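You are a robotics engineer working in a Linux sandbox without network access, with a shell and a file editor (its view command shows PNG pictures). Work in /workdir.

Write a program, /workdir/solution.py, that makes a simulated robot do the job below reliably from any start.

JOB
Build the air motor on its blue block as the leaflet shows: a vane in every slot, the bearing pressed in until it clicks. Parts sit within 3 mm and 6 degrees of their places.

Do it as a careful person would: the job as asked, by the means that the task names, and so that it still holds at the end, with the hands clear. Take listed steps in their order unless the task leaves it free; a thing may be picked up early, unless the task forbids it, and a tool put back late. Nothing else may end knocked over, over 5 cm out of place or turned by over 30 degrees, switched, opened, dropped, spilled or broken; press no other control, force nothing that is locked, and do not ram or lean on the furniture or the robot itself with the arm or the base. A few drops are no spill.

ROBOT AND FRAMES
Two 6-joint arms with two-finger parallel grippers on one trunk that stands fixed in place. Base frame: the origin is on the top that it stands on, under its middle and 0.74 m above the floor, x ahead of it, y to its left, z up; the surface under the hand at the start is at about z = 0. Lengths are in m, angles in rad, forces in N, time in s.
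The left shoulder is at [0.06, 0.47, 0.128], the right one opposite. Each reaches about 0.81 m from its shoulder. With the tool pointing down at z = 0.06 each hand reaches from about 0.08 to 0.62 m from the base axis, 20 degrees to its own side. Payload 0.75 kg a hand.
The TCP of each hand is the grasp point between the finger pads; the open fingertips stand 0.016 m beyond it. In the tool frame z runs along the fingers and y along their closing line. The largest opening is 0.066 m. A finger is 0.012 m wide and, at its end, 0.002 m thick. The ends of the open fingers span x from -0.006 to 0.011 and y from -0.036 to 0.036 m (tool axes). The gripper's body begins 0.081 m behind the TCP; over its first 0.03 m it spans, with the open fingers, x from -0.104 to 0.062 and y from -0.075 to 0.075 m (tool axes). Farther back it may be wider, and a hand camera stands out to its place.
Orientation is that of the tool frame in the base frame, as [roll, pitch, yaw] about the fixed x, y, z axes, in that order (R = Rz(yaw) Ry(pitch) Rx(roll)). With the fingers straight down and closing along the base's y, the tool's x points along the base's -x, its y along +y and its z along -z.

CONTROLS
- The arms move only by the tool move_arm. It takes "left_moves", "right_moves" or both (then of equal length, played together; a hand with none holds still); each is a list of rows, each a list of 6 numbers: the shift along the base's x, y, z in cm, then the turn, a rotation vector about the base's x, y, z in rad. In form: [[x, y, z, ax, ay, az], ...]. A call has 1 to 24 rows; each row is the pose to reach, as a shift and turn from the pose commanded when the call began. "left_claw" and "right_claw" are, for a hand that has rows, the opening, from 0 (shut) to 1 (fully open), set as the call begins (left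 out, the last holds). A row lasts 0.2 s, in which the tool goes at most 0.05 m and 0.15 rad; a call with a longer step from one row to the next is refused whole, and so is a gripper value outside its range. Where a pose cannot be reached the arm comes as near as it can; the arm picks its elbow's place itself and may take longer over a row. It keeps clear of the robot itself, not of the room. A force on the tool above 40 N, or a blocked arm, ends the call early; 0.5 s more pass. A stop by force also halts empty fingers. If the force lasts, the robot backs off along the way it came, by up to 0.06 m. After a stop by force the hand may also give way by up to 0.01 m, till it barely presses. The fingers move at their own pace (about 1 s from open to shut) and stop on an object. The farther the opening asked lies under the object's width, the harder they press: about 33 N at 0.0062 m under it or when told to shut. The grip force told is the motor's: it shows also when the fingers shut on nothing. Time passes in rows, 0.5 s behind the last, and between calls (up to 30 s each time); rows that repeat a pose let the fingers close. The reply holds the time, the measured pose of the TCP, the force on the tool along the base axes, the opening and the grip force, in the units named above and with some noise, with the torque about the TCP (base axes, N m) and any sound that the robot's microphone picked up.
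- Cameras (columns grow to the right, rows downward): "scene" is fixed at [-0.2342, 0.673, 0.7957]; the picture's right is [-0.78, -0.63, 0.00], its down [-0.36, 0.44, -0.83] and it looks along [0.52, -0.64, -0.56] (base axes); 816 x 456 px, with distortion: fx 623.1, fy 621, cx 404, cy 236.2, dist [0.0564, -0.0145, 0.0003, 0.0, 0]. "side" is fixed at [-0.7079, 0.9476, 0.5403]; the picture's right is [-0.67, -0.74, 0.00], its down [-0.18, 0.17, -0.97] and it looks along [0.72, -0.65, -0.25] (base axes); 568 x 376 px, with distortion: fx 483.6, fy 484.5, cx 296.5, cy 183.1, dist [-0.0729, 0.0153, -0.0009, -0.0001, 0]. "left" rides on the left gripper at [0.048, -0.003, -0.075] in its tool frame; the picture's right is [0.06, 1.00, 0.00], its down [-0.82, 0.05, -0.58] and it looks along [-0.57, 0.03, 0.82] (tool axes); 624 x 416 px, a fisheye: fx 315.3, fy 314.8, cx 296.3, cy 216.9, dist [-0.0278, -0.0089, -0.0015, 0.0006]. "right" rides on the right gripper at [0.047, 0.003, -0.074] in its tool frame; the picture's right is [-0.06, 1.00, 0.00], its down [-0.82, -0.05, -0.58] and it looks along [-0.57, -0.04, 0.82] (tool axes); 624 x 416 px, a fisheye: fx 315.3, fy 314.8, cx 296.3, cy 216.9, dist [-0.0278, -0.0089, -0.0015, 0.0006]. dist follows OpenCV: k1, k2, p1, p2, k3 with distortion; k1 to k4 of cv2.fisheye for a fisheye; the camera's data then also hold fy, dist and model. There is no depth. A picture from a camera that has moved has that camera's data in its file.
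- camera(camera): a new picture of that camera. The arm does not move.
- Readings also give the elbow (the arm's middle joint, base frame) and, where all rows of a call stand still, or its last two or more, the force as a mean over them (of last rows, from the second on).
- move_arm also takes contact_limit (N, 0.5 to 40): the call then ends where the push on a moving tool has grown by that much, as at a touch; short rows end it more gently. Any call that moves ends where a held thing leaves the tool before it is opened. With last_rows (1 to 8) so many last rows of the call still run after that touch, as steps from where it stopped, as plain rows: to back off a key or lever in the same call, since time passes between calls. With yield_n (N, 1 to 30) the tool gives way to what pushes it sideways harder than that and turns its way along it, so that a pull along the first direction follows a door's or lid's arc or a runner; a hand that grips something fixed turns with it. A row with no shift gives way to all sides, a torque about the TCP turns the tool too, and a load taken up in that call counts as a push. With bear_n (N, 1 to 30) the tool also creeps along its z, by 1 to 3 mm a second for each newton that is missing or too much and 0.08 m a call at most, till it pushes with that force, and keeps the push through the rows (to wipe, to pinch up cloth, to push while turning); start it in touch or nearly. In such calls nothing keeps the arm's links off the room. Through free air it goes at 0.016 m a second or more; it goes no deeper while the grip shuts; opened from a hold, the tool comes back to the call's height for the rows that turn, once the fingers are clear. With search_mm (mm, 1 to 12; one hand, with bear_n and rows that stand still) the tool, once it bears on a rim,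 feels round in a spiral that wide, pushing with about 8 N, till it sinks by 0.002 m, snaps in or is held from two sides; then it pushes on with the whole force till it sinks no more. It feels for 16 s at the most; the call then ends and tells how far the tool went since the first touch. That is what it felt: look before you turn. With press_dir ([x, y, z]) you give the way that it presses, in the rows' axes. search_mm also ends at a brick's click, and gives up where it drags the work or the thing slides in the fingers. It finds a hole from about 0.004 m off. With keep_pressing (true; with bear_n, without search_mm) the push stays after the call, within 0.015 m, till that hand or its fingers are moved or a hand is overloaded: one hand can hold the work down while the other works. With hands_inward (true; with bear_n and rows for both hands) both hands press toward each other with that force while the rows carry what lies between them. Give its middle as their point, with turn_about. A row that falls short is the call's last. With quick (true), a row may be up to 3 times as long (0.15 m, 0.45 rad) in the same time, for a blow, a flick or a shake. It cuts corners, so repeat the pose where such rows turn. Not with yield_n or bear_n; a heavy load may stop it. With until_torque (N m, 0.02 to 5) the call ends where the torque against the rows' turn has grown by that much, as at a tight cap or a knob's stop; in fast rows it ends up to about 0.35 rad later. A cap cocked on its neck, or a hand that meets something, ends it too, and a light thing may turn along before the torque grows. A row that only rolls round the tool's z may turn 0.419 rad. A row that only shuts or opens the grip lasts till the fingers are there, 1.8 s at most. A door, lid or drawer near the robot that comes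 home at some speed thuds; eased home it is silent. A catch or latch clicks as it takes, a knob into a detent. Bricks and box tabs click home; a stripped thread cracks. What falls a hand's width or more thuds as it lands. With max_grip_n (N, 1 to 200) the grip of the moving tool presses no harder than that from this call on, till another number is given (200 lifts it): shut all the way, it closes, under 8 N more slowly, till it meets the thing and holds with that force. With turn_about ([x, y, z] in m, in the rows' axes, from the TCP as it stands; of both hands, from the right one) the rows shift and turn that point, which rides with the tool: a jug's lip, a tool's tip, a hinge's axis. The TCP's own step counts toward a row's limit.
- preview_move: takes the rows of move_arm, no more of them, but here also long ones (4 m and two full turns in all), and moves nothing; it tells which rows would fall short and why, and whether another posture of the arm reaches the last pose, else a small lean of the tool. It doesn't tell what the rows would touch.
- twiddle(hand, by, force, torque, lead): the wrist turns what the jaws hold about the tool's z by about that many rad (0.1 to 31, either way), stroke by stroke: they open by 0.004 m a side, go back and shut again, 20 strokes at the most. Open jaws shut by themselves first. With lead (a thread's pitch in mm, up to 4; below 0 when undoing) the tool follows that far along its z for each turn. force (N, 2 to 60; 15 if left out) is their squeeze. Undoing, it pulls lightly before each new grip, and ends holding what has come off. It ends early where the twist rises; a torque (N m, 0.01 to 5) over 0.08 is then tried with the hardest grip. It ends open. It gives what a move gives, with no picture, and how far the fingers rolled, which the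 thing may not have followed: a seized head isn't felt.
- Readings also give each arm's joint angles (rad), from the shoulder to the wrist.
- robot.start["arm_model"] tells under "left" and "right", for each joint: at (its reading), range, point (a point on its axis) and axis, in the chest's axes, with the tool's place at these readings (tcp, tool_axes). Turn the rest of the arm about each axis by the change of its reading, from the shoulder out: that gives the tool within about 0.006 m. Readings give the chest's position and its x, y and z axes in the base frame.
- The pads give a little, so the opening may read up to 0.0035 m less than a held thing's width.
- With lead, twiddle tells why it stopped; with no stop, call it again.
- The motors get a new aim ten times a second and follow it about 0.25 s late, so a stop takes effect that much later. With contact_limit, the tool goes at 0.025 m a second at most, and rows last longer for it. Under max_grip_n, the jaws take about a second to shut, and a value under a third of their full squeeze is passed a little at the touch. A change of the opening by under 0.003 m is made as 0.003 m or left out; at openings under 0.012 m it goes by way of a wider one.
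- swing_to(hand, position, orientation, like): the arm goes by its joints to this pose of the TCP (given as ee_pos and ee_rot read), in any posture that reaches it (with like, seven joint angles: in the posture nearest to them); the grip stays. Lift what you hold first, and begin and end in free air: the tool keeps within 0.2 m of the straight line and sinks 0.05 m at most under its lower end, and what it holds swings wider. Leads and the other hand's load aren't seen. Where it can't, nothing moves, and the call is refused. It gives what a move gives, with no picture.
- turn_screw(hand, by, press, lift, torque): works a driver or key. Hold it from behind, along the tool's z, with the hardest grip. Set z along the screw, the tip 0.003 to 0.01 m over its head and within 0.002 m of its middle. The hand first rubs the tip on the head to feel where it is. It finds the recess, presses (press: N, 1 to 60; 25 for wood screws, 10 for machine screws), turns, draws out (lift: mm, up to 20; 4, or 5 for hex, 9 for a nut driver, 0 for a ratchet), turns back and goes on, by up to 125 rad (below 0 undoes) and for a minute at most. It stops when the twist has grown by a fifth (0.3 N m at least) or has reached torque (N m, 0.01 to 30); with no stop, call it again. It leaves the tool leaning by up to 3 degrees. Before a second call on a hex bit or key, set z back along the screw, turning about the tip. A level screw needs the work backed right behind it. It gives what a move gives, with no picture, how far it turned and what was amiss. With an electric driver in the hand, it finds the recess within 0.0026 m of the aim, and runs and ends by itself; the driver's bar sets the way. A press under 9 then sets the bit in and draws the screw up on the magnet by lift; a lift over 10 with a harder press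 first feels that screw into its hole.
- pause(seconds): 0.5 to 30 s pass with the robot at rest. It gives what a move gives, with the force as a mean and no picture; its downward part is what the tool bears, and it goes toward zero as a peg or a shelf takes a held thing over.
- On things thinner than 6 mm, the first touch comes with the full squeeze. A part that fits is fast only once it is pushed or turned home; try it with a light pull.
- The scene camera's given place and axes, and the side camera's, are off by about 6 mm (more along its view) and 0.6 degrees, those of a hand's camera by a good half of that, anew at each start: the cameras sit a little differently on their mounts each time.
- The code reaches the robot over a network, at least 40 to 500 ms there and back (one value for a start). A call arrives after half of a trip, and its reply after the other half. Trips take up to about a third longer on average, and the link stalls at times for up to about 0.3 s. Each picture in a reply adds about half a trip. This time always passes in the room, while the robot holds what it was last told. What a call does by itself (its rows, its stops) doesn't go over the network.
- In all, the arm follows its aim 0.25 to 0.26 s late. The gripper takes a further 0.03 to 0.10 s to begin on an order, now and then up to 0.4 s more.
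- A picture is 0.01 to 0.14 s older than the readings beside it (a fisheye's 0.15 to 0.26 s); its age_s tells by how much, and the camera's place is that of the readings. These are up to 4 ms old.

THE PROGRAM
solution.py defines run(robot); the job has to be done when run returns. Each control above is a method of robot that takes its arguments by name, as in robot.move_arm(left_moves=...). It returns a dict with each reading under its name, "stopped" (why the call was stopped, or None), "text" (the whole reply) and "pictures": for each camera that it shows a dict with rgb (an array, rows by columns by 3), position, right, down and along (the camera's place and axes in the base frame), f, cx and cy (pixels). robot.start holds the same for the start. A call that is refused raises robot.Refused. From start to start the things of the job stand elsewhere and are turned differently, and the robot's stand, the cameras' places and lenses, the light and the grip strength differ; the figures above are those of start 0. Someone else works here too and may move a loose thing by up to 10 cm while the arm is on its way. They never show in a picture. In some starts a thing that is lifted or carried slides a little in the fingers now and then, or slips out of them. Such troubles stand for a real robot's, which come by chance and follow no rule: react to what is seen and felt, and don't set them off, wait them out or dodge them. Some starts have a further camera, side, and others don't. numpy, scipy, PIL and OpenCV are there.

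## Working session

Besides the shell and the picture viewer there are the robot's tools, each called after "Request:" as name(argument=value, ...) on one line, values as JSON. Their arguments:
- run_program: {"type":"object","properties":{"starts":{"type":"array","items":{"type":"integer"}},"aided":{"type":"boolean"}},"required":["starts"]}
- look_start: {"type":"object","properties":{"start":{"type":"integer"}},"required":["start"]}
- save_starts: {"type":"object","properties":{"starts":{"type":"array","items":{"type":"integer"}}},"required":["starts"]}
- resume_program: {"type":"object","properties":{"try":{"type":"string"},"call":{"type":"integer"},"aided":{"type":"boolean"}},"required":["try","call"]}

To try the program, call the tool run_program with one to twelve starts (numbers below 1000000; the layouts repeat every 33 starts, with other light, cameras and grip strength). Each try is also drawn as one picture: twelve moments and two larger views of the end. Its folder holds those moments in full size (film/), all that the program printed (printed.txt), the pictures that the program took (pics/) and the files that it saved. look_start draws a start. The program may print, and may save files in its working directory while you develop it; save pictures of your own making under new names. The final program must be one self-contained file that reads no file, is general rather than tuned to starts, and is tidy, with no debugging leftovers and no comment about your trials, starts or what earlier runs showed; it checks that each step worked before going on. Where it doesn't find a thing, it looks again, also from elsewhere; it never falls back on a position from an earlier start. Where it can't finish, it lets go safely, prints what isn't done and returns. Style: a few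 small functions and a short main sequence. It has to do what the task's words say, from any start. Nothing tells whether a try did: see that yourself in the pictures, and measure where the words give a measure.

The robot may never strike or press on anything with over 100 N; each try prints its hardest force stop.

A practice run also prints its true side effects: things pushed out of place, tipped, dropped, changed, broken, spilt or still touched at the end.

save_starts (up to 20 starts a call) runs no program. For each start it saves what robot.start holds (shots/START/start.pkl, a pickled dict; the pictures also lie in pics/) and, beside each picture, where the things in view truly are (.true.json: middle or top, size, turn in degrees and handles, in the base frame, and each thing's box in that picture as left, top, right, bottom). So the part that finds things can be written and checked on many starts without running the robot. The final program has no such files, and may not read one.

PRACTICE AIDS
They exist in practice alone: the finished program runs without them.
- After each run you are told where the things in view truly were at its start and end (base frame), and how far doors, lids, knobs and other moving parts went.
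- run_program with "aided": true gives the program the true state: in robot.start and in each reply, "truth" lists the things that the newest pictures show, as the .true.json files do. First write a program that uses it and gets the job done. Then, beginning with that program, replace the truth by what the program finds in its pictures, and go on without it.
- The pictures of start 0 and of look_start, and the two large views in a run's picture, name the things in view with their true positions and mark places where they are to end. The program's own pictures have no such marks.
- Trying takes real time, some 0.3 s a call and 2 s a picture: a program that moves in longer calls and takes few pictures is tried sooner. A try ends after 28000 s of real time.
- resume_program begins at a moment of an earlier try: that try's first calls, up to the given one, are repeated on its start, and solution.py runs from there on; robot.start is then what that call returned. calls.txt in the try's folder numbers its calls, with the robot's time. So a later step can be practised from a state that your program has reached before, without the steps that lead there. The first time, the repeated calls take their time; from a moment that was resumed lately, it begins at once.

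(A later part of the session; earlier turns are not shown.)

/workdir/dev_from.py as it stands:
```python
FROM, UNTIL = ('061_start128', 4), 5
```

```bash
cd /workdir && ls && wc -l src/*.py && cat build.sh from.sh sm.sh lg.sh
```

```text
base.py
build.sh
cal.pkl
core.py
dbg.py
dev_drag.py
dev_from.py
dev_hooks.py
dev_lost.py
dev_prev.py
dev_prev2.py
dev_rep.py
dev_run1.py
dev_run2.py
dev_run3.py
dev_run4.py
dev_turn.py
dev_uns.py
dev_x.py
dry.py
from.sh
lay.py
lg.sh
lib.py
mont.py
old
ov.py
ovs.py
p1.py
p10a.py
p10b.py
p13a.py
p13b.py
p13c.py
p13d.py
p13e.py
p13f.py
p13g.py
p13h.py
p2.py
p3.py
p4.py
p5.py
p6.py
p8a.py
p8b.py
p8c.py
p8d.py
p8e.py
p8f.py
pics
plot.py
raw.py
runs
shots
sm.sh
solution.py
src
src_ctx10
src_ctx11
src_ctx12
src_ctx4
src_ctx5
src_ctx6
src_ctx7
src_ctx8
src_ctx9
start0
sub.py
t10.py
t11.py
t12.py
t13.py
t14.py
t15.py
t16.py
t17.py
t18.py
t19.py
t20.py
t21.py
t22.py
t23.py
t24.py
t25.py
t26.py
t27.py
t28.py
t29.py
t30.py
t31.py
t32.py
t33.py
t40.py
t41.py
t42.py
t43.py
t44.py
t45.py
t46.py
t47.py
t48.py
t48b.py
t49.py
t50.py
t51.py
t52.py
t53.py
t54.py
t55.py
t56.py
t57.py
t58.py
v
  115 src/a_geometry.py
  129 src/b_pictures.py
  293 src/c_outlines.py
  285 src/d_arm.py
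  250 src/e_finding.py
  655 src/f_steps.py
 1727 total
#!/bin/bash
# build.sh [dev files...]: concatenates src/ (+ dev files) into solution.py; with no dev files, lines ending in #D are left out
cd /workdir
if [ $# -eq 0 ]; then cat src/*.py | grep -v '#D$' > solution.py; else cat src/*.py "$@" > solution.py; fi
python -c "import ast;ast.parse(open('solution.py').read())"
#!/bin/bash
# from.sh RUN STEP [UNTIL]: dev build that resumes from checkpoint sSTEP of RUN ('' 0 = from the beginning)
cd /workdir; echo "FROM, UNTIL = ('$1', $2), ${3:-99}" > dev_from.py; ./build.sh dev_hooks.py dev_from.py
if [ -n "$1" ]; then ls -d runs/$1*; grep -h "CHECKPOINT s$2 " runs/$1*/log.txt | sed 's/.*CHECK/CHECK/'; fi
#!/bin/bash
# sm.sh RUN: one-screen summary of each start
cd /workdir; for d in runs/$1*; do echo -n "== ${d#runs/}: "; ./lg.sh ${d#runs/} 'xxxx' ${2:-220} | grep -E 'STEP|TROUBLE|AGAIN|MOVED|STOPPED|SOUND|END|ENOUGH|Error| wide|Stopped' | sed -E 's/STEP ([a-z]+_)?([a-z]{3}).*/\2/; s/^STOPPED.*held thing.*/SLIP/; s/^STOPPED.*/STOPPED/; s/.* wide.*/w/; s/Stopped.*/Stopped/; s/TROUBLE [a-z_]+ (the )?/!/; s/SOUND heard: //; s/ cam .* cpu [0-9]+//' | tr -d "'" | tr '\n' ';' ; echo; done
#!/bin/bash
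# lg.sh RUN[_startN] [grep -v pattern] [width]: short log
f=$(ls -d /workdir/runs/$1* | tail -1)/log.txt
[ -d /workdir/runs/$1 ] && f=/workdir/runs/$1/log.txt
sed -E 's/np.float64\(([^)]*)\)/\1/g; s/(\[[0-9]+ c[0-9]+\])+(\[[0-9]+ c[0-9]+\])/\2/; s/ +/ /g; s/\[ /[/g; s/, /,/g; s/\. / /g; s/\.\]/]/g; s/ \]/]/g' $f | grep -Ev "${2:-^ down|^ width}" | cut -c1-${3:-190}
```

```bash
cd /workdir && cat src/f_steps.py
```

```text
# ---------------------------------------------------------------- planning

def strain(arm, T, obstacles, openings=(0, OPEN)):
    """How awkward it is to work at a hand pose and above it; infinite without reach or room."""
    postures = np.array([arm.readings_for(up(height) @ T) for height in (0, 0.035, 0.07)])
    play = np.minimum(postures - LOWEST, HIGHEST - postures)
    if not np.all(play > 0.04):
        return np.inf
    room = min(arm.clearance(q, obstacles, openings) for q in postures[::2])
    headroom = arm.clearance(arm.above(postures[1], CRUISING), obstacles)
    stretch, twist, lean = np.maximum(1.3 - postures[:, 2], 0), postures[0, [3, 5]], np.pi - tilt_of(T)
    cost = np.mean(0.6 / play) + 2 * stretch @ stretch + 0.05 * twist @ twist + 1.25 * lean ** 2
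    cost += sum(np.abs(q - postures[0]).max() < 0.12 for q in arm.mishaps)
    return np.inf if room < 0.001 else cost + 0.002 / room + 0.002 / max(headroom, 0.001)


def seat_strain(arm, part, seat, grip, obstacles):
    """The strain of setting a part on a seat.

    A seat or pin hole off the motor's axis is best looked at from outside. The cylinder's hole belongs nearly between
    the fingers, where a push on it cannot swing the cylinder.
    """
    outward, T = (seat @ (PIN_HOME if part.mark else np.eye(4)) - arm.bench.block.pose)[:2, 3], seat @ grip
    best = 0.008 if part is arm.bench.cylinder else np.linalg.norm(outward)
    askew = abs(outward @ T[:2, 0] - best) * (np.linalg.norm(outward) < 0.03)
    return strain(arm, T, obstacles, (part.width, part.width + 0.012)) + 50 * askew


def stood_up(T, angle):
    """The pose of a rotor that lay at T and is raised by an angle, with its short end just over the table."""
    T = T @ up(0.034) @ pose(turn=(0, -angle, 0)) @ up(-0.034)
    return up(0.001 - apply(T, [(0.02, 0, 0.0123), (0.005, 0, 0)])[:, 2].min()) @ T


def ways(bench, part, start, seats):
    """The ways (cost, arm, grip, seat's number) to move a part from the start to one of the seats."""
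    obstacles, slender = bench.obstacles(part), 0 < part.width < 0.005
    starts, leans, sides = [start], np.arange(0.15 if slender else -0.3, 0.91, 0.15), part.sides
    if part.lying:
        leans, sides = np.arange(-1.1, 1.11, 0.1), sides[::12]
        starts += [stood_up(start, angle) for angle in (np.pi / 4, np.pi / 2) if part is bench.rotor and tilt_of(seats[0]) < 1]
    for arm, lean, side in product(bench.arms, leans, sides):
        grip = up(part.hold + 0.003 * abs(lean)) @ side @ pointing_down(0, lean) @ inverse(TIPS)
        cost = max(strain(arm, T @ grip, obstacles, (part.width, part.opening)) for T in starts)
        for k, seat in enumerate(seats if cost < np.inf else []):
            yield cost + seat_strain(arm, part, seat, grip, obstacles), arm, grip, k


def least_cost(bench, part, start, seats):
    return min(map(first, ways(bench, part, start, seats)), default=np.inf)


def handiest(part, seats):
    """The number of the seat on which a held part is set most easily, or else which it gets nearest to."""
    cost = partial(seat_strain, part.parent, part, grip=inverse(part.at), obstacles=part.parent.bench.obstacles())
    return np.argmin([sum(min(cost(up(short) @ seat), 100) for short in (0, 0.005, 0.012)) for seat in seats])


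def plan(bench, part, seats):
    """The arm and the grip with which a part is moved most easily."""
    for cost, arm, grip, _ in sorted(ways(bench, part, part.pose, seats), key=first):
        if cost < np.inf and arm.admits(part.pose @ grip):
            print('plan', part.name, arm.side, round(cost, 2), 'lean', round(np.pi - tilt_of(grip), 2), arm.readings_for(part.pose @ grip), arm.readings_for(seats[_] @ grip))  #D
            return arm, grip
    raise OutOfReach(f'the {part.name} is out of reach')


def free_spot(part, arm, like):
    """A pose on the table with room for a part, in easy reach of an arm and turned towards it like the given pose."""
    spots = np.array(list(product(np.arange(0.1, 0.5, 0.01), np.arange(-0.4, 0.41, 0.01))))
    costs = 5 * np.maximum(0.075 - KDTree(arm.bench.obstacles(part)[:, :2]).query(spots)[0], 0)
    for shoulder in (arm.shoulder, arm.bench.nearest(part.pose[:3, 3]).shoulder):
        costs += (np.linalg.norm(spots - shoulder[:2], axis=1) - 0.36) ** 2
    best = spots[np.argmin(costs)]
    return flat(*best, yaw_of(like) + bearing_of(best - arm.shoulder[:2]) - bearing_of(like[:3, 3] - arm.shoulder))


# ---------------------------------------------------------------- keeping things in sight

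SLIDES = ((0, 0), (0.006, 0), (0.012, 0), (0, 0.15), (0, -0.15), (0, 0.33), (0, -0.33))


def miss(now, wanted):
    """Sideways and upward distance, tilt and turn between two poses of a thing."""
    d = inverse(wanted) @ now
    return np.array([*d[:3, 3], tilt_of(d), yaw_of(d)])


def slid(part, turns=(0,)):
    """The poses that a held part may have slid, swung or turned to."""
    return [part.shifted([0, 0, 0, 0, swing, 0]) @ flat(0, 0, turn, -slide) for slide, swing in SLIDES for turn in turns]


def look_around(arm, picture, things):
    """Measures things that may stand a little off their place."""
    base, former, fits = things[0], things[0].at, []
    for thing in things:
        thing.doubt(3 if thing is base else 0 if thing.found or thing.held else 1)
    for x, y in product(range(-15, 16, 5), repeat=2):
        base.at = flat(x * MM, y * MM, 0) @ former
        arm.fit(picture, things, WIDE[2:])
        fits.append((sum(thing.fitting for thing in things) - np.hypot(x, y), base.at))
    base.at = max(fits, key=first)[1]
    return arm.look(picture, things, WIDE[2:])


def track(arm, things):
    """Measures things that are about where they were; allows for more if they do not fit."""
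    picture = arm.picture()
    for part in arm.bench.carried:
        if not arm.holds(part):
            raise Trouble(f'the {part.name} has slipped from the fingers')
    standing = [thing for thing in things if not thing.held]
    for thing in standing:
        thing.doubt(0.2)
    if not (arm.look(picture, things, NEAR) or look_around(arm, picture, things)):
        print('lost sight', [(t.name, t.seen, t.fitting) for t in things])  #D
        raise Trouble('the ' + ' and the '.join(thing.name for thing in standing if not thing.found) + ' cannot be seen')
    return picture


def measure_held(arm, things, turns=(0,)):
    """Measures how the last of the things sits in the fingers."""
    part, picture = things[-1], track(arm, things)
    if part.mark:
        turn_anew(picture, part)
        arm.look(picture, things, NEAR)
    best_guess(arm, picture, things, slid(part, turns), part.clarity + 0.08, WIDE[1:])
    if not part.found:
        raise Trouble(f'the {part.name} cannot be seen in the fingers')


def check_held(arm, picture, things):
    """Makes sure that the last of the things still sits in the fingers as it was measured."""
    part, seat, before = things[-1], things[-1].at, snapshot(arm, *things)
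    best_guess(arm, picture, things, slid(part), part.clarity + 0.35, WIDE[1:])
    steady = part.found and np.all(np.abs(miss(part.at, seat)) < [0.0006, 0.0005, 0.0012, 0.02, 0.02])
    recall(before)
    if not steady:
        raise Slid(f'the {part.name} has slid in the fingers')


def side_views(arm, T, thing):
    """Hand poses at the height and turn of T from which the camera sees a thing's top past the fingers, the easier first."""
    top, eye = apply(thing.pose, [0, 0, thing.height]), arm.eye_at(T, arm.errors)[:3, 3]
    rays = [T[:3, :3] @ [-0.21, side, 1] for side in (0.4, -0.4)]
    views = [pose(top - eye - ray * (top - eye)[2] / ray[2]) @ T for ray in rays]
    strains = [strain(arm, view, arm.bench.obstacles()) for view in views]
    return [views[k] for k in np.argsort(strains) if strains[k] < np.inf] or [T]


# ---------------------------------------------------------------- handling

PIN_HOME = pose((0, 0.0247, 0.0153))
NUDGES = np.array([(0, 0), (0, 0), (0.7, 0), (-0.7, 0), (0, 0.6), (0, -0.6), (1.4, 0), (-1.4, 0)])


def settle(arm, things, wanted, point, tolerance):
    """Looks and comes down anew till the hand is at wanted(); the tolerance holds for a frame that rides with it."""
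    for k in range(8):
        picture = track(arm, things)
        if things[-1].held:
            check_held(arm, picture, things)
        off = miss(arm.pose @ point(), wanted() @ point())
        print(' settle', things[-1].name, np.round(off * 1e3, 1), [(t.seen, t.fitting) for t in things])  #D
        if np.all(np.abs(off) < np.array(tolerance) * MM * (1 + 0.05 * k ** 2 + 0.1 * k)):
            return
        arm.learn(np.clip(1 / (k + 0.15), 0.3, 1))
        arm.approach(wanted())
    raise Trouble('the hand does not settle')


def reach_for(arm, part, grip):
    """Brings the open fingers down round a part."""
    things = [thing for thing in (part.parent, None if part.lying else part) if thing]
    things = arm.bench.stack if part in arm.bench.stack else things
    clear = part.points[:, 2].max() - (part.pose @ grip @ TIPS)[2, 3] + 0.01
    arm.grip(part.opening)
    arm.travel(up(clear + 0.012) @ part.pose @ grip)
    settle(arm, things, lambda: up(clear) @ part.pose @ grip, lambda: inverse(grip) @ up(part.hold), (1, 1, 3, 20, 20))
    for height in (0.006, 0):
        arm.learn(GENTLY)
        arm.straight(up(height) @ part.pose @ grip)
    track(arm, things)
    print(' round', miss(arm.pose @ inverse(grip) @ up(part.hold), part.pose @ up(part.hold)) * 1e3, [(t.seen, t.fitting) for t in things])  #D


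def grasp(arm, part, grip):
    reach_for(arm, part, grip)
    arm.grip(0)
    print(' width', arm.opening, arm.reply[arm.side + '_grip_force'])  #D
    if not arm.holds(part):
        raise Trouble(f'the fingers missed the {part.name}')


def take_hold(bench, part, goal):
    """Grips a thing so that it can be moved to the goal without lifting it; returns the arm and the grip."""
    arm, grip = plan(bench, part, [goal])
    grasp(arm, part, grip)
    return arm, inverse(part.pose) @ arm.pose


def stand_up(arm, part):
    """Raises a lying rotor by its shaft while the table bears its other end."""
    start = part.pose
    for angles in np.linspace(0, np.pi / 2, 20).reshape(4, 5):
        arm.learn(GENTLY)
        arm.follow([arm.readings_for(stood_up(start, angle) @ inverse(part.at)) for angle in angles])
        print(' stand', miss(part.pose, stood_up(start, angles[-1])) * 1e3, arm.reply[arm.side + '_ft_force'], arm.opening, held_truth(part))  #D


def pick(arm, part, grip):
    """Lifts a part out; the closing fingers draw it to their middle."""
    grasp(arm, part, grip)
    lying, off = part.lying, inverse(TIPS) @ inverse(arm.pose) @ part.pose @ grip @ TIPS
    seat = TIPS @ pose(off[:3, 3] * [1, 0, 1], turn_of(off) * [0, 1, part.name != 'vane' and not lying]) @ inverse(grip @ TIPS)
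    part.put(arm, seat, SLIDING * [0.5, 0.5, 0.2, 0.5, 0.3, 0.5])
    if lying and part is arm.bench.rotor:
        stand_up(arm, part)
    arm.rise(0.075 if part in arm.bench.stack else 0.04)
    arm.bench.stack = [thing for thing in arm.bench.stack if thing is not part]
    if not (lying and part.mark):
        measure_held(arm, [part], SLOTS / 6 if lying else (0,))
    print(' held', part.seen, part.fitting, miss(part.at, seat) * 1e3, held_truth(part))  #D


def peek(arm, part, place):
    """From beside the motor, measures how the part sits in the fingers; for a part with a pin hole, also how the pin leans."""
    bench = arm.bench
    if part is bench.cylinder:
        bench.pin.put(bench.block, bench.pin.at, STANDING)
    for view in side_views(arm, place @ inverse(part.at), bench.pin if part.mark else bench.stack[-1])[:2 if part.mark else 1]:
        arm.travel(view)
        part.doubt(0.2)
        before = part.at  #D
        measure_held(arm, bench.stack + [part])
        print(' peek', part.name, part.seen, part.fitting, miss(part.at, before) * 1e3, held_truth(part), (bench.pin.seen, bench.pin.fitting, apply(bench.pin.at, [0, 0, .068]) * 1e3) if part.mark else '')  #D
    part.put(arm, part.at, np.zeros(6))


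def lower(arm, things, place, stops, enough):
    """Lowers the last of the things from stop to stop, taking aim at each; fails if it is held up or swings too early."""
    part, free = things[-1], arm.push
    for height in [*stops, stops[-1], stops[-1]]:
        arm.learn(GENTLY)
        arm.straight(place(height) @ inverse(part.at), 0.002)
        track(arm, things)
        short = miss(part.pose, place(height))[2]
        print(' lower', part.name, round(height * 1e3, 1), np.round(miss(part.pose, place(height)) * 1e3, 1), np.round(arm.push - free, 1), [(t.seen, t.fitting) for t in things], held_truth(part))  #D
        held_up = arm.push - free > 6 and short > 0.001 or part.drums and not part.found and height > 0.002
        if held_up or height == stops[-1] and height + short < enough:
            break
    return height + short < enough


def along_pin(pin, level):
    """The lean for a part whose bottom is at a level: the pin's own till its hole has caught the pin, then less and less."""
    top, foot = apply(pin.at, [0, 0, pin.height]), apply(PIN_HOME, [0, 0, 0.012])
    share = np.clip((level - top[2] + 0.016) / 0.009, 0, 1)
    return pose(foot, share * np.cross([0, 0, 1], top - foot) / (top - foot)[2]) @ pose(-foot)


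def insert(arm, part, parent, homes, stops, tolerance):
    """Takes aim at the first stop and lowers the part through the others; draws back and aims anew where it sticks.

    Returns the home that it went to.
    """
    bench, stops, misses = arm.bench, np.array(stops) * MM, 0
    seats = [up(max(stops[-1], 0)) @ parent.pose @ home for home in homes]
    stack_top = max(thing.pose[2, 3] + thing.height for thing in bench.stack)
    things = [thing for thing in bench.stack if not (part.mark and thing is bench.pin)] + [part]

    def place(height):
        lean = along_pin(bench.pin, home[2, 3] + height) if part.mark else np.eye(4)
        return pose([*(NUDGES[misses] @ arm.pose[:2, :2].T * MM), 0]) @ parent.pose @ lean @ up(height) @ home

    home = homes[handiest(part, seats)]
    for _ in NUDGES:
        peek(arm, part, place(max(stops[0] + 0.02, stack_top + 0.02 - (parent.pose @ home)[2, 3])))
        home = homes[handiest(part, seats)]
        arm.travel(place(stops[0] + 0.01) @ inverse(part.at))
        with suppress(Slid):
            settle(arm, things, lambda: place(stops[0]) @ inverse(part.at), lambda: part.at, tolerance)
            if lower(arm, things, place, stops[1:], max(stops[-1], 0) + tolerance[2] * MM):
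                return home
            misses += 1
        print(' AGAIN')  #D
        arm.rise(stops[0] + 0.015 - miss(part.pose, place(0))[2])
    raise Trouble(f'the {part.name} does not go in')


def push_home(arm, things, goal, most):
    """Pushes the hand straight down till it stalls at goal(), with up to most newtons; tells the height it got to."""
    lag, load, height = arm.lag, 0, (arm.pose - goal())[2, 3]
< truncated lines 295-319 >
...t @ part.at)[:3, 3]) - np.pi / 2))), round(bearing_of(part.at[:3, 3]) / SIXTH), arm.reply[arm.side + '_ft_force'])  #D


def let_go(arm, part):
    arm.grip(part.width + 0.012)
    arm.rise(0.045)
    arm.grip(OPEN)


def set_down(arm, part, spot):
    arm.travel(up(0.02) @ spot @ inverse(part.at))
    for height in (0.01, 0.003, -0.002, -0.002):
        arm.learn(GENTLY)
        arm.straight(up(height) @ spot @ inverse(part.at), 0.002)
        print(' down', miss(part.pose, spot) * 1e3, arm.push, held_truth(part))  #D
    let_go(arm, part.put(None, spot, LYING))


def carry_to(bench, part, spots):
    """Moves a part to the handiest of some spots on the table."""
    arm, grip = plan(bench, part, spots)
    pick(arm, part, grip)
    set_down(arm, part, spots[handiest(part, spots)])
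    locate(bench, part)


def relay(bench, part, seats):
    """Moves a part to a free spot first, if it can be set on a seat much more easily from there."""
    worth = least_cost(bench, part, part.pose, seats) - (0.7 if part.mark else 1.7)
    options = [[free_spot(part, arm, seat) for seat in seats] for arm in bench.arms if worth > 1]
    costs = [0.2 * least_cost(bench, part, part.pose, spots) + least_cost(bench, part, spots[0], seats) for spots in options]
    print(' relay', part.name, np.array(costs), round(worth, 2), [spots[0][:2, 3] for spots in options])  #D
    if min(costs, default=np.inf) < worth:
        carry_to(bench, part, options[np.argmin(costs)])


def swing_round(bench, part, seats):
    """Turns a lying part on the table if it cannot be stood up as it lies."""
    def turned(angle):
        return part.parent.pose @ spin(angle) @ part.at

    if least_cost(bench, part, part.pose, seats) == np.inf:
        turn = min((0.7, -0.7, 1.4, -1.4, 2.1, -2.1), key=lambda turn: 0.3 * abs(turn) + least_cost(bench, part, turned(turn), seats)
                   + 0.2 * least_cost(bench, part, part.pose, [turned(turn)]))
        print(' swing', turn)  #D
        arm, grip = take_hold(bench, part, turned(turn))
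        arm.follow([arm.readings_for(up(0.001) @ turned(angle) @ grip) for angle in np.linspace(0, turn, 20)])
        part.parent.put(None, part.parent.pose @ spin(turn), LYING)
        let_go(arm, part)
        locate(bench, part.parent)


def set_upright(bench, part):
    """Stands a part that has fallen over on a free spot."""
    spots = [free_spot(part, arm, bench.block.pose @ spin(yaw)) for arm in bench.arms for yaw in ALL_ROUND[::2]]
    swing_round(bench, part, spots)
    carry_to(bench, part, spots)


def draw_out(bench, thing):
    """Slides a thing that stands too close to the robot a little towards the block, past its neighbours."""
    others = KDTree(bench.obstacles(thing)[:, :2])
    shifts = [pose(apply(spin(way), [0.03, 0, 0])) for way in ALL_ROUND]
    goal = min(shifts, key=lambda shift: np.linalg.norm((shift @ thing.pose - bench.block.pose)[:2, 3])
               - 20 * min(others.query(apply(shift, thing.points)[:, :2])[0].min(), 0.012)) @ thing.pose
    arm, grip = take_hold(bench, thing, goal)
    bench.movable.remove(thing)
    arm.straight(up(0.002) @ goal @ grip)
    let_go(arm, thing.put(None, goal, LYING))
    locate(bench, thing)


def fetch(bench, part, seats):
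    if part.lying and (part.mark or least_cost(bench, part, part.pose, seats) == np.inf):
        set_upright(bench, part)
    if part.parent is None:
        relay(bench, part, seats)
    try:
        arm, grip = plan(bench, part, seats)
    except OutOfReach:
        if part.base not in bench.movable:
            raise
        draw_out(bench, part.base)
        arm, grip = plan(bench, part, seats)
    pick(arm, part, grip)


def install(bench, part, parent, homes, stops, tolerance):
    """Moves a part to the handiest of its homes on the parent; returns the arm and the grip that still hold it."""
    locate(bench, bench.block if part.held else part.base)
    if not part.held:
        fetch(bench, part, [up(max(stops[-1], 0) * MM) @ parent.pose @ home for home in homes])
    home = insert(part.parent, part, parent, homes, stops, tolerance)
    arm, grip = part.parent, inverse(part.at)
    part.put(parent, home, LYING * [0.6, 0.6, 5, 1, 1, 1])
    return arm, grip


def confirm(arm, part, proud=0.0):
    """Lets go of a part and checks from two sides that it has stayed where it was set; it may stand a little proud."""
    let_go(arm, part)
    spread = min(proud or 0.002, 0.003)
    home, part.at = part.at, part.at @ up(spread / 2)
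    part.cov[2, 2] += spread ** 2
    if part not in arm.bench.stack:
        arm.bench.stack.append(part)
    track(arm, arm.bench.stack)
    arm.travel(side_views(arm, arm.pose, part)[0])
    track(arm, arm.bench.stack)
    print(' placed', part.name, miss(part.at, home) * 1e3, [(t.seen, t.fitting) for t in arm.bench.stack], in_motor())  #D
    if np.any(np.abs(miss(part.at, home)) > [0.0025, 0.0025, 0.002 + proud, 0.09, 0.09]):
        raise Trouble(f'the {part.name} does not sit in its place')
    if not proud:
        part.at = up(home[2, 3] - part.at[2, 3]) @ part.at


# ---------------------------------------------------------------- the rotor's slots

STEPS_ROUND = np.array([0, 1, -1, 2, -2, 3, -3])


def turn_rotor(bench, angle):
    """Turns the rotor by its shaft through about the angle, to where the pin stands between two slots."""
    rotor = bench.rotor
    angle -= wrap(yaw_of(rotor.at) + angle, SIXTH)
    arm, grip = take_hold(bench, rotor, rotor.pose @ spin(angle))
    arm.learn(GENTLY)
    arm.follow([arm.readings_for(rotor.pose @ spin(turn) @ grip) for turn in np.linspace(0, angle, 9)])
    print(' turned', round(angle, 2), miss(arm.pose @ inverse(grip), rotor.pose @ spin(angle)) * 1e3, arm.reply[arm.side + '_ft_force'])  #D
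    rotor.put(bench.block, rotor.at @ spin(angle), LYING * [0.6, 0.6, 5, 1, 1, 4])
    let_go(arm, rotor)
    track(arm, bench.stack)
    print(' rotor yaw', round(np.degrees(wrap(yaw_of(rotor.at), SIXTH)), 1), in_motor())  #D


def turn_by_slots(bench, steps):
    for _ in range(abs(steps)):
        turn_rotor(bench, np.sign(steps) * SIXTH)


def vane_ends(arm):
    """View by view, how far from the rotor's axis the brown of a vane reaches in each slot; zero if there is none."""
    rotor, radii = arm.bench.rotor, np.arange(0.014, 0.026, 0.0004)
    for yaw in (None, 0.9, -0.9):
        if yaw is None or look_at(arm, apply(rotor.pose, [0, 0, 0.056]), 0.09, yaw):
            picture = track(arm, arm.bench.stack)
            lines = [apply(inverse(picture.eye) @ rotor.pose @ flat(0, 0, slot, 0.0545), np.outer(radii, [1, 0, 0])) for slot in SLOTS]
            brown = picture.sample(picture.rgb, picture.pixels(np.array(lines))) @ [1, -1.2, 0]
            print(' ends', np.max(radii * (brown > max(9, 0.5 * brown.max())), 1) * 1e3 - 5.5, brown.max().round(), in_motor()[-1])  #D
            yield np.max(radii * (brown > max(9, 0.5 * brown.max())), 1)


def bring_slot_round(bench, vane, homes):
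    """Turns the rotor till a free home is in reach, best the way round that leaves the first vanes near the pin."""
    seats = [up(0.029) @ bench.rotor.pose @ home for home in VANE_HOMES]
    costs = np.full(len(seats), np.inf)
    for cost, _, _, k in ways(bench, vane, vane.pose, seats):
        costs[k] = min(costs[k], cost)
    print(' slot costs', costs, homes)  #D
    way = 1 if apply(inverse(bench.block.pose), bench.nearest(bench.holder.pose[:3, 3]).shoulder)[0] < 0 else -1
    turn_by_slots(bench, min(way * STEPS_ROUND, key=lambda steps: np.roll(costs, -2 * steps)[homes].min() > costs.min() + 5))


def farthest_end(ends, bearings, steps):
    """How far the vanes will reach after some sixths of a turn: they creep outwards, but not past the bore's wall."""
    for k in range(1, abs(steps) + 1):
        ends = np.minimum(ends + 0.0009, 0.0235 - 0.003 * np.sin(bearings + np.sign(steps) * k * SIXTH))
    return ends.max()


# ---------------------------------------------------------------- the steps of the leaflet

VANE_HOMES = [spin(slot) @ flat(0.0137, 0, half, 0.011) for slot in SLOTS for half in (0, np.pi)]


def set_pin(bench):
    """Starts the pin in its tight hole, as far as the grip on it allows; one that stands askew is taken anew."""
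    pin, block = bench.pin, bench.block
    if pin.parent is block:
        arm, grip = take_hold(bench, pin, pin.pose)
    else:
        arm, grip = install(bench, pin, block, [PIN_HOME @ spin(yaw) for yaw in ALL_ROUND[::2]], (20, 12.4), (0.5, 0.5, 2.8, 20, 100))
    home = PIN_HOME @ spin(yaw_of(pin.at))
    height = push_home(arm, [block], lambda: block.pose @ home @ grip, 10)
    if height > 0.013:
        pin.put(arm, inverse(grip), SLIDING)
        raise Trouble('the pin does not enter its hole')
    pin.put(block, up(max(height, 0)) @ home, STANDING)
    confirm(arm, pin, max(0.008 - height, 0.0005))


def set_cylinder(bench):
    top = (bench.pin.at[2, 3] + bench.pin.height - 0.031) / MM
    stops = (*(top + np.array([6.5, -2, -7, -11, -16, -24])), 22, 9, 2, -3)
    arm, _ = install(bench, bench.cylinder, bench.block, [up(0.031)], stops, (0.4, 0.4, 2, 15, 10))
    bench.pin.put(bench.block, up(bench.pin.at[2, 3] - PIN_HOME[2, 3]) @ PIN_HOME, STANDING / 4)
    confirm(arm, bench.cylinder)


def press_pin(bench):
    """Pushes the pin to the bottom of its hole with the shut fingertips, now that the cylinder guides it."""
    pin = bench.pin
    pin.width, pin.hold, pin.opening = 0, pin.height + 0.004, 0
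    locate(bench, bench.block)
    arm, grip = plan(bench, pin, [pin.pose])
    lowest = TIPS[:3, 3] + [np.clip(0.001 - 0.015 * grip[2, 0], -0.0045, 0.0045), 0, 0.004]
    grip = pose([0, 0, pin.height] - apply(grip, lowest)) @ grip
    for tolerance in (0.0012, 0.0018, 0.0025):
        reach_for(arm, pin, grip)
        height = push_home(arm, [bench.block, bench.cylinder], lambda: bench.block.pose @ PIN_HOME @ grip, 30)
        arm.rise(0.045)
        print(' pressed pin', height, in_motor())  #D
        if abs(height + 0.0004) < tolerance:
            pin.put(bench.block, PIN_HOME, STANDING / 4)
            return arm.grip(OPEN)
    raise Trouble('the pin does not go home')


def set_rotor(bench):
    rotor = bench.rotor
    homes = [flat(0, 0, yaw, 0.0203) for yaw in (ALL_ROUND if rotor.lying or rotor.held else SLOTS)]
    arm, _ = install(bench, rotor, bench.block, homes, (60, 49, 40, 28, 16, 9, 2, -3), (1, 1, 6, 20, 20))
    confirm(arm, rotor)


def square_rotor(bench):
    """Turns the rotor so that the pin stands between two slots."""
    if abs(wrap(yaw_of(bench.rotor.at), SIXTH)) > 0.06:
        locate(bench, bench.block)
        turn_rotor(bench, 0)


def set_vane(bench):
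    vane = next(vane for vane in bench.vanes if vane.parent is not bench.rotor)
    taken = [other.at for other in bench.vanes if other.parent is bench.rotor]
    free = [k for k, home in enumerate(VANE_HOMES) if all(np.linalg.norm((at - home)[:2, 3]) > 0.008 for at in taken)]
    if not vane.known:
        raise Trouble('a vane has missed its slot')
    if not vane.held:
        bring_slot_round(bench, vane, free)
    arm, grip = install(bench, vane, bench.rotor, [VANE_HOMES[k] for k in free], (49, 41, 34, 29), (0.7, 0.45, 3, 20, 20))
    vane.at = pose(-0.045 * vane.at[:3, 3] * [1, 1, 0]) @ vane.at
    sink(arm, vane, grip, 0.029)
    let_go(arm, vane)
    if not any(ends[round(bearing_of(vane.at[:3, 3]) / SIXTH)] for ends in vane_ends(arm)):
        vane.put(None, None, LYING)
        raise Trouble('a vane has missed its slot')


def check_vanes(bench):
    """Looks for a vane in every slot; one that has crept far out is turned to where the wall pushes it back."""
    locate(bench, bench.block)
    views = np.array(list(vane_ends(bench.nearest(bench.block.pose[:3, 3]))))
    if not views.any(0).all():
        raise Trouble('a slot is empty')
    reach = partial(farthest_end, np.where(views > 0, views, 1).min(0), yaw_of(bench.rotor.at) + SLOTS)
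    turn_by_slots(bench, min(STEPS_ROUND, key=lambda steps: max(reach(steps) + 0.0003 * abs(steps), 0.0221)))
    square_rotor(bench)


def set_plate(bench):
    stops = (32, 23, 16, 11, 7, 3, -3)
    arm, _ = install(bench, bench.plate, bench.block, [up(0.0753)], stops, (0.7, 0.7, 2.5, 15, 10))
    confirm(arm, bench.plate)


def set_bearing(bench):
    homes = [flat(0, 0, yaw, 0.085) for yaw in ALL_ROUND[::2]]
    arm, _ = install(bench, bench.bearing, bench.block, homes, (22, 13, 7, 3), (0.6, 0.6, 3, 20, 100))
    confirm(arm, bench.bearing, 0.004)


def press_bearing(bench):
    """Presses the bearing down with the fingertips astride the shaft, harder each time, till it snaps in."""
    rotor = bench.rotor
    rotor.hold, rotor.opening = 0.081, 0.019
    locate(bench, bench.block)
    arm, grip = plan(bench, rotor, [rotor.pose])
    reach_for(arm, rotor, grip)
    for force in (6, 12, 18, 24, 30):
        arm.send([arm.command] * 10, bear_n=force, press_dir=[0, 0, -1])
        print(' press', force, miss(arm.pose @ inverse(grip), rotor.pose) * 1e3, arm.reply[arm.side + '_ft_force'], arm.reply.get('heard'))  #D
        if re.search('snap|click', str(arm.reply.get('heard'))):
            return let_go(arm, rotor)
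    raise Trouble('the bearing does not click')


# ---------------------------------------------------------------- the job

STEPS = (overview, get_bearings, find_parts, set_pin, set_cylinder, press_pin, set_rotor, square_rotor, *[set_vane] * 6,
         check_vanes, set_plate, set_bearing, press_bearing)
MISHAPS = (Trouble, ValueError, cv2.error)


def back_off(bench):
    """After a mishap, lifts the hands clear; what has slipped out is to be sought below the hand."""
    for part in bench.carried:
        if not part.parent.holds(part):
            part.put(None, flat(*part.pose[:2, 3], 0), LYING)
    for arm in bench.arms:
        if not bench.carried:
            arm.grip(arm.opening + 0.012)
        if arm.pose[2, 3] < 0.15:
            arm.mishaps.append(arm.joints)
            with suppress(Trouble):
                arm.rise(0.07)
        if not bench.carried:
            arm.grip(OPEN)


def attempt(bench, step):
    for tries_left in (3, 2, 1, 0):
        try:
            return step(bench)
        except MISHAPS as trouble:  #D
            print('TROUBLE', step.__name__, trouble); film(bench)  #D
            back_off(bench)  #D
            if not tries_left or DEV.get('fragile'): raise  #D
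        except MISHAPS:
            back_off(bench)
            if not tries_left:
                raise


def run(robot):
    bench = Bench(robot)
    for done, step in enumerate(STEPS):
        try:
            attempt(bench, step)
        except MISHAPS as trouble:
            print(f'Stopped, as {trouble}. Not done:', ', '.join(step.__name__.replace('_', ' ') for step in STEPS[done:]))
            break
    for part in bench.carried:
        with suppress(Trouble):
            set_down(part.parent, part, free_spot(part, part.parent, part.pose))
    for arm in bench.arms:
        arm.park()
```

```bash
cd /workdir && sed -n 290,322p src/f_steps.py; cat src/e_finding.py
```

```text
def push_home(arm, things, goal, most):
    """Pushes the hand straight down till it stalls at goal(), with up to most newtons; tells the height it got to."""
    lag, load, height = arm.lag, 0, (arm.pose - goal())[2, 3]
    for _ in range(28):
        arm.learn(0.6)
        arm.straight(up(height - 0.0012) @ goal(), 0.002, load=load)
        track(arm, things)
        before, height = height, (arm.pose - goal())[2, 3]
        print(' push', load, (apply(arm.pose, TIPS[:3, 3]) - apply(goal(), TIPS[:3, 3])) * 1e3, turn_of(arm.pose @ inverse(goal())) * 1e3, arm.reply[arm.side + '_ft_force'], np.round((arm.lag - lag) * 1e3), [m for m in in_motor() if 'pin' in m])  #D
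        load += 2.5 * (before - height < 0.0007)
        if load > most or height < -0.003 or height < 0.001 and before - height < 0.0006 and load > 7:
            break
    arm.lag = lag
    for _ in range(2):
        arm.straight(up(height) @ goal())
        track(arm, things)
        arm.learn(0.6)
        print(' eased', (apply(arm.pose, TIPS[:3, 3]) - apply(goal(), TIPS[:3, 3])) * 1e3, turn_of(arm.pose @ inverse(goal())) * 1e3, arm.reply[arm.side + '_ft_force'], [m for m in in_motor() if 'pin' in m])  #D
    return height


def sink(arm, part, grip, height):
    """Takes a part on down from a height as far as the fingers have room, so that it falls the least."""
    way = [arm.readings_for(up(level) @ part.pose @ grip) for level in np.arange(height, 0, -0.0012)]
    room = partial(arm.clearance, obstacles=arm.bench.obstacles(part), openings=(part.width, part.width + 0.012))
    arm.learn(GENTLY)
    arm.follow(list(takewhile(lambda q: room(q) > 0.0015, way)))
    print(' sunk', miss(arm.pose @ inverse(grip), part.pose) * 1e3, round(yaw_of(part.at) - bearing_of(part.at[:3, 3]), 1), round(np.degrees(wrap(bearing_of((part.parent.at @ part.at)[:3, 3]) - np.pi / 2))), round(bearing_of(part.at[:3, 3]) / SIXTH), arm.reply[arm.side + '_ft_force'])  #D


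def let_go(arm, part):
# ---------------------------------------------------------------- finding things

TABLE = np.array([(-0.2, -0.62), (0.68, 0.4)])
OUTLOOKS = ((0.22, -0.46), (0.37, -0.47), (0.48, -0.33), (0.28, -0.3), (0.11, -0.31), (0.07, -0.18), (0.3, -0.14), (0.14, -0.08),
            (0.11, 0.31), (0.26, 0.29), (0.36, 0.18), (0.3, 0.05), (0.14, 0.17), (-0.06, 0.09))
VIEWS = ((0.17, 0, 0), (0.13, 0, 0.4), (0.12, 0.8, 0), (0.12, -0.8, 0), (0.1, 0.3, -0.2), (0.1, -0.3, 0.2))


def search(picture, thing, area, count=3):
    """The best places (score, pose) for a thing's pattern in an area of the table."""
    pattern, step = np.vstack(thing.pattern), thing.step
    rim = int(np.linalg.norm(pattern[:, :2], axis=1).max() / step) + 2
    xs, ys = [np.arange(low - rim * step, high + rim * step, step) for low, high in np.transpose(area)]
    kinds, kind_of = np.unique(pattern[:, [2, 6, 7, 8]], axis=0, return_inverse=True)
    falls = []
    for z, *colour in kinds:
        uv = picture.pixels(apply(inverse(picture.eye), np.stack(np.meshgrid(xs, ys, z, indexing='ij'), -1)[:, :, 0]))
        plan = cv2.GaussianBlur(picture.sample(np.log(picture.rgb + 12) @ np.float32(colour), uv), (0, 0), 0.8)
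        fall = -np.array(np.gradient(plan)) * cv2.erode(picture.sample(picture.mask, uv), np.ones((5, 5)))
        falls.append(fall / (np.hypot(*fall) + 0.025))
    best = np.full((len(xs) - 2 * rim, len(ys) - 2 * rim), -1.0)
    best_turn = np.zeros(best.shape)
    for turn in thing.turns:
        score = np.zeros(best.shape, np.float32)
        for (x, y, _, tx, ty, *_), kind in zip(placed(spin(turn), pattern).tolist(), kind_of.ravel()):
            i, j = rim + round(x / step), rim + round(y / step)
            fall = falls[kind][:, i:i + best.shape[0], j:j + best.shape[1]]
            score += ty * fall[0] - tx * fall[1]
        best_turn[score > best] = turn
        best = np.maximum(best, score)
    places = []
    for _ in range(count):
        i, j = np.unravel_index(np.argmax(best), best.shape)
        places.append((best[i, j] / len(pattern), flat(xs[i + rim], ys[j + rim], best_turn[i, j])))
        cv2.circle(best, (int(j), int(i)), int(0.03 / step), -1, -1)
    return places


def around(point, reach):
    return np.clip(point[:2] + np.array([[-reach], [reach]]), *TABLE)


def turn_anew(picture, thing):
    """Turns a thing so that its mark, if it has one, lies where a spot stands out most from an even surround."""
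    if thing.mark:
        middle, radius, step = thing.mark
        turns = np.arange(-0.35, 0.35, step) if thing.held else np.arange(0, TURN - 1e-6, step)
        rings = np.vstack([arc(middle, radius * k, ANY, 12) for k in (0.4, 0.9, 1.5)])
        uv = picture.pixels(np.array([apply(inverse(picture.eye) @ thing.pose @ spin(turn), rings[:, :3]) for turn in turns]))
        colours = np.log(picture.sample(picture.rgb, uv) + 12)
        unlike = np.abs(colours - np.median(colours[:, 24:], 1, keepdims=True)).sum(-1)
        score = unlike[:, :24].mean(1) - 2 * unlike[:, 24:].mean(1) - 9 * (1 - picture.sample(picture.mask, uv).min(1))
        LASTSCORE[:] = [turns, score]  #D
        if score.max() > 0.15 or not thing.held:
            thing.at = thing.at @ spin(turns[np.argmax(score)])
        thing.cov = thing.cov + np.diag([0, 0, 0, 0, 0, 0.02 ** 2])


def reachable(arm, T):
    q = arm.readings_for(T)
    return bool(np.all((q > LOWEST + [0.08, 0.08, 0.65, 0.08, 0.08, 0.08]) & (q < HIGHEST - 0.05)))


def look_at(arm, point, distance, yaw=0.0, lean=0.0):
    """Points the hand at a place from a distance, past what it holds, leaning outwards or standing off as far as it must."""
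    outward, obstacles = bearing_of(point - arm.shoulder), arm.bench.obstacles()
    past = np.array([0.04, 0.12 * np.sign(arm.shoulder[1]), -0.06]) * len(arm.bench.carried)
    for further in (0, 0.04, 0.09, 0.15):
        for more in np.arange(0, 1.05 - lean, 0.1):
            T = pose(point) @ spin(outward) @ pose(turn=(0, -more, 0)) @ pointing_down(yaw, lean) @ pose(past) @ up(-distance - further)
            if reachable(arm, T) and reachable(arm, up(0.025) @ T) and T[2, 3] > 0.12 \
                    and arm.clearance(arm.readings_for(T), obstacles) > 0.035:
                arm.travel(T)
                return True
    return False


def snapshot(*objects):
    return [(item, dict(vars(item))) for item in objects]


def recall(states):
    for item, state in states:
        vars(item).update(state)


def best_guess(arm, picture, things, guesses, least, reaches):
    """Fits the things from each guess at the held or else the lowest one's pose; keeps the best fit if it beats a least share.

    A held thing has to fit the better, the farther it would have moved in the fingers.
    """
    thing, before = things[-1 if things[-1].held else 0], snapshot(arm, picture, *things)
    fits, former = [(least, before)], thing.at
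    for at in guesses:
        if max(share for share, _ in fits) < 0.9:
            recall(before)
            thing.at = at
            thing.doubt(1 if thing.held else 2)
            arm.look(picture, things, reaches)
            turn_anew(picture, thing)
            arm.look(picture, things, NEAR)
            score = thing.clarity - np.abs(miss(thing.at, former)) @ [0, 0, 10, 0.5, 0] if thing.held else thing.share
            fits.append((score, snapshot(arm, picture, *things)))
    if len(fits) > 1 and (least < 0.9 or not thing.held): print(' guesses', thing.name, [round(f[0], 2) for f in fits])  #D
    best = max(fits, key=first)[1]
    recall(best)
    return best is not before


def facing(thing, at, yaw):
    """A pose or, for a thing that looks alike from both ends, its half turn if that is nearer to a yaw."""
    return at @ spin(np.pi * (thing.turns[-1] < np.pi and abs(wrap(yaw_of(at) - yaw)) > np.pi / 2))


def clear_view(arm):
    """A new picture, masked where the hand holds something."""
    picture = arm.picture()
    for part in arm.bench.carried:
        picture.blank(part.points)
    return picture


def spot(arm, thing, reach):
    """Seeks a loose thing in a new picture, within reach of where it was."""
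    picture, yaw = clear_view(arm), yaw_of(thing.at)
    guesses = [guess for score, at in search(picture, thing, around(thing.at[:3, 3], reach)) if score > 0.25
               for guess in (facing(thing, at, yaw), flat(*at[:2, 3], yaw))]
    before = thing.at  #D
    found = best_guess(arm, picture, arm.bench.stack if thing is arm.bench.block else [thing], guesses, 0.6, NEAR)
    print(' spot', thing.name, found, thing.seen, thing.fitting, (thing.at - before)[:2, 3] * 1e3, off_truth(thing))  #D
    return found


def locate(bench, thing):
    """Finds a loose thing anew: from close by, from further off if it is not there, and at last on the whole table."""
    for distance, reach, yaw in ((0.1, 0.04, 0), (0.22, 0.13, 0), (0.2, 0.13, 1)) if thing.known else ():
        arm = bench.nearest(thing.pose[:3, 3])
        if look_at(arm, apply(thing.pose, [0, 0, 0.03]), distance, yaw) and spot(arm, thing, reach):
            if reach < 0.1 or look_at(arm, apply(thing.pose, [0, 0, 0.03]), 0.1) and spot(arm, thing, 0.02):
                return
    survey(bench, [thing])


def outlook(bench, point, yaw):
    arm = bench.nearest(point)
    return [(point, clear_view(arm))] if look_at(arm, point, 0.28, yaw, -0.15) else []


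def seek(bench, thing, views, yaw):
    """Checks the likeliest places in the views from close by."""
    places, tried = [], []
    for point, picture in views:
        for other in bench.things:
            if other.known and other.parent is None and other not in bench.stack[:-2]:
                picture.blank(other.points)
        places += search(picture, thing, around(point, 0.27))
    print('seek', thing.name, [(int(s * 100), near_truth(thing, at)) for s, at in sorted(places, key=lambda place: -place[0])[:5]])  #D
    for _, at in sorted(places, key=lambda place: -place[0]):
        if len(tried) < 4 and all(np.linalg.norm((at - other)[:2, 3]) > 0.02 for other in tried):
            tried.append(at)
            arm = bench.nearest(at[:3, 3])
            if look_at(arm, apply(at, [0, 0, 0.03]), 0.1) and spot(arm, thing.put(None, facing(thing, at, yaw), LYING), 0.025):
                return
    thing.put(None, None, LYING)


def survey(bench, things):
    """Looks over the whole table for the things, and once more with the hands turned."""
    before, yaws = snapshot(*things), [yaw_of(thing.pose) if thing.known else 0 for thing in things]
    for thing in things:
        thing.put(None, None, LYING)
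    for yaw in (0, 0.9):
        views = [view for x, y in OUTLOOKS for view in outlook(bench, np.array([x, y, 0]), yaw)]
        checkpoint('views%d' % DEV['calls'], dict(bench=bench, views=small(views)))  #D
        for thing, former in zip(things, yaws):
            if not thing.known:
                seek(bench, thing, views, former)
            for fallen in thing.fallen:
                if not thing.known:
                    seek(bench, fallen, views, former)
                    thing.put(fallen, fallen.laid, np.zeros(6))
        if all(thing.known for thing in things):
            return
    lost = [(thing, state) for thing, state in before if not thing.known]
    recall(lost)
    raise Trouble('the ' + ' and the '.join(thing.name for thing, _ in lost) + ' cannot be found')


def calibrate(arm, block):
    """Learns the arm's joint offsets and its camera's seat from several views of the block and of the fingers."""
    fingers = Thing('fingers', lambda eye: fingers_outline(arm.opening)).put(arm, np.eye(4), np.zeros(6))
    cov = np.diag(np.array([20, 4, 15, 30, 30, 60, 2, 8, 3, 3, 6, 6, 6, 6, 20, 20, 0.1, 1, 1, 100]) ** 2 * 1e-6)
    arm.errors, good = np.zeros(14), 0
    for view in VIEWS:
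        if not look_at(arm, apply(block.pose, [0, 0, 0.034]), *view):
            continue
        picture = arm.picture(False)
        if not good:
            block.at = search(picture, block, around(block.pose[:3, 3], 0.12))[0][1]
        x, after, counts = adjust(
            picture, [block, fingers],
            lambda x: arm.frames([block, fingers], arm.errors + x[:14], x[20:], np.append(x[14:20], np.zeros(6))),
            block_diag(cov, np.eye(6) * 0.0012 ** 2), WIDE)
        print('calibrate', counts, np.round((arm.errors + x[:14]) * 1e3).astype(int))  #D
        if counts[0][1] > max(60, 0.72 * counts[0][0]):
            arm.errors, block.at, cov, good = arm.errors + x[:14], block.shifted(x[14:20]), after[:20, :20], good + 1
            picture.eye = arm.eye_at(arm.hand_at(arm.joints + x[20:], arm.errors), arm.errors)
            turn_anew(picture, block)
    return block.put(None, block.at, LYING).at if good > 3 else None


def agree(arms, places):
    """Turns each arm's zero about its shoulder so that both find the block at the same place."""
    swings = [[*np.cross([0, 0, 1], at[:3, 3] - arm.shoulder)[:2], 0.3] for arm, at in zip(arms, places)]
    apart = [*(places[1] - places[0])[:2, 3], 0.3 * wrap(yaw_of(inverse(places[0]) @ places[1]), np.pi), 0, 0]
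    turns = np.linalg.lstsq(np.vstack([np.transpose(swings) * [1, -1], 0.1 * np.eye(2)]), apart, rcond=None)[0]
    for arm, turn in zip(arms, turns):
        arm.errors[0] += turn


def overview(bench):
    """Finds the leaflet and the block roughly with the scene camera, before and after the arms make way."""
    places = {bench.leaflet: [], bench.block: []}
    for _ in range(2):
        scene = Picture(bench.robot.camera(camera='scene')['pictures']['scene'])
        for thing, found in places.items():
            found += search(scene, thing, TABLE)
            thing.put(None, max(found, key=first)[1], LYING)
            print('overview', thing.name, off_truth(thing))  #D
        for arm in bench.arms:
            arm.park()


def get_bearings(bench):
    """Calibrates both arms on the block."""
    block, rough = bench.block, bench.block.pose
    arms = sorted(bench.arms, key=lambda arm: -np.linalg.norm(arm.shoulder - rough[:3, 3]))
    places = [calibrate(arm, block) for arm in arms]
    if any(at is None for at in places):
        survey(bench, [block])
        raise Trouble('the block cannot be measured')
    agree(arms, places)
    block.mark = None
    locate(bench, block)
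    bench.leaflet.at = pose(np.clip((block.pose - rough)[:3, 3], -0.03, 0.03)) @ bench.leaflet.at
    print('leaflet', off_truth(bench.leaflet))  #D


def find_parts(bench):
    survey(bench, [thing for thing in bench.loose if not thing.known])
```

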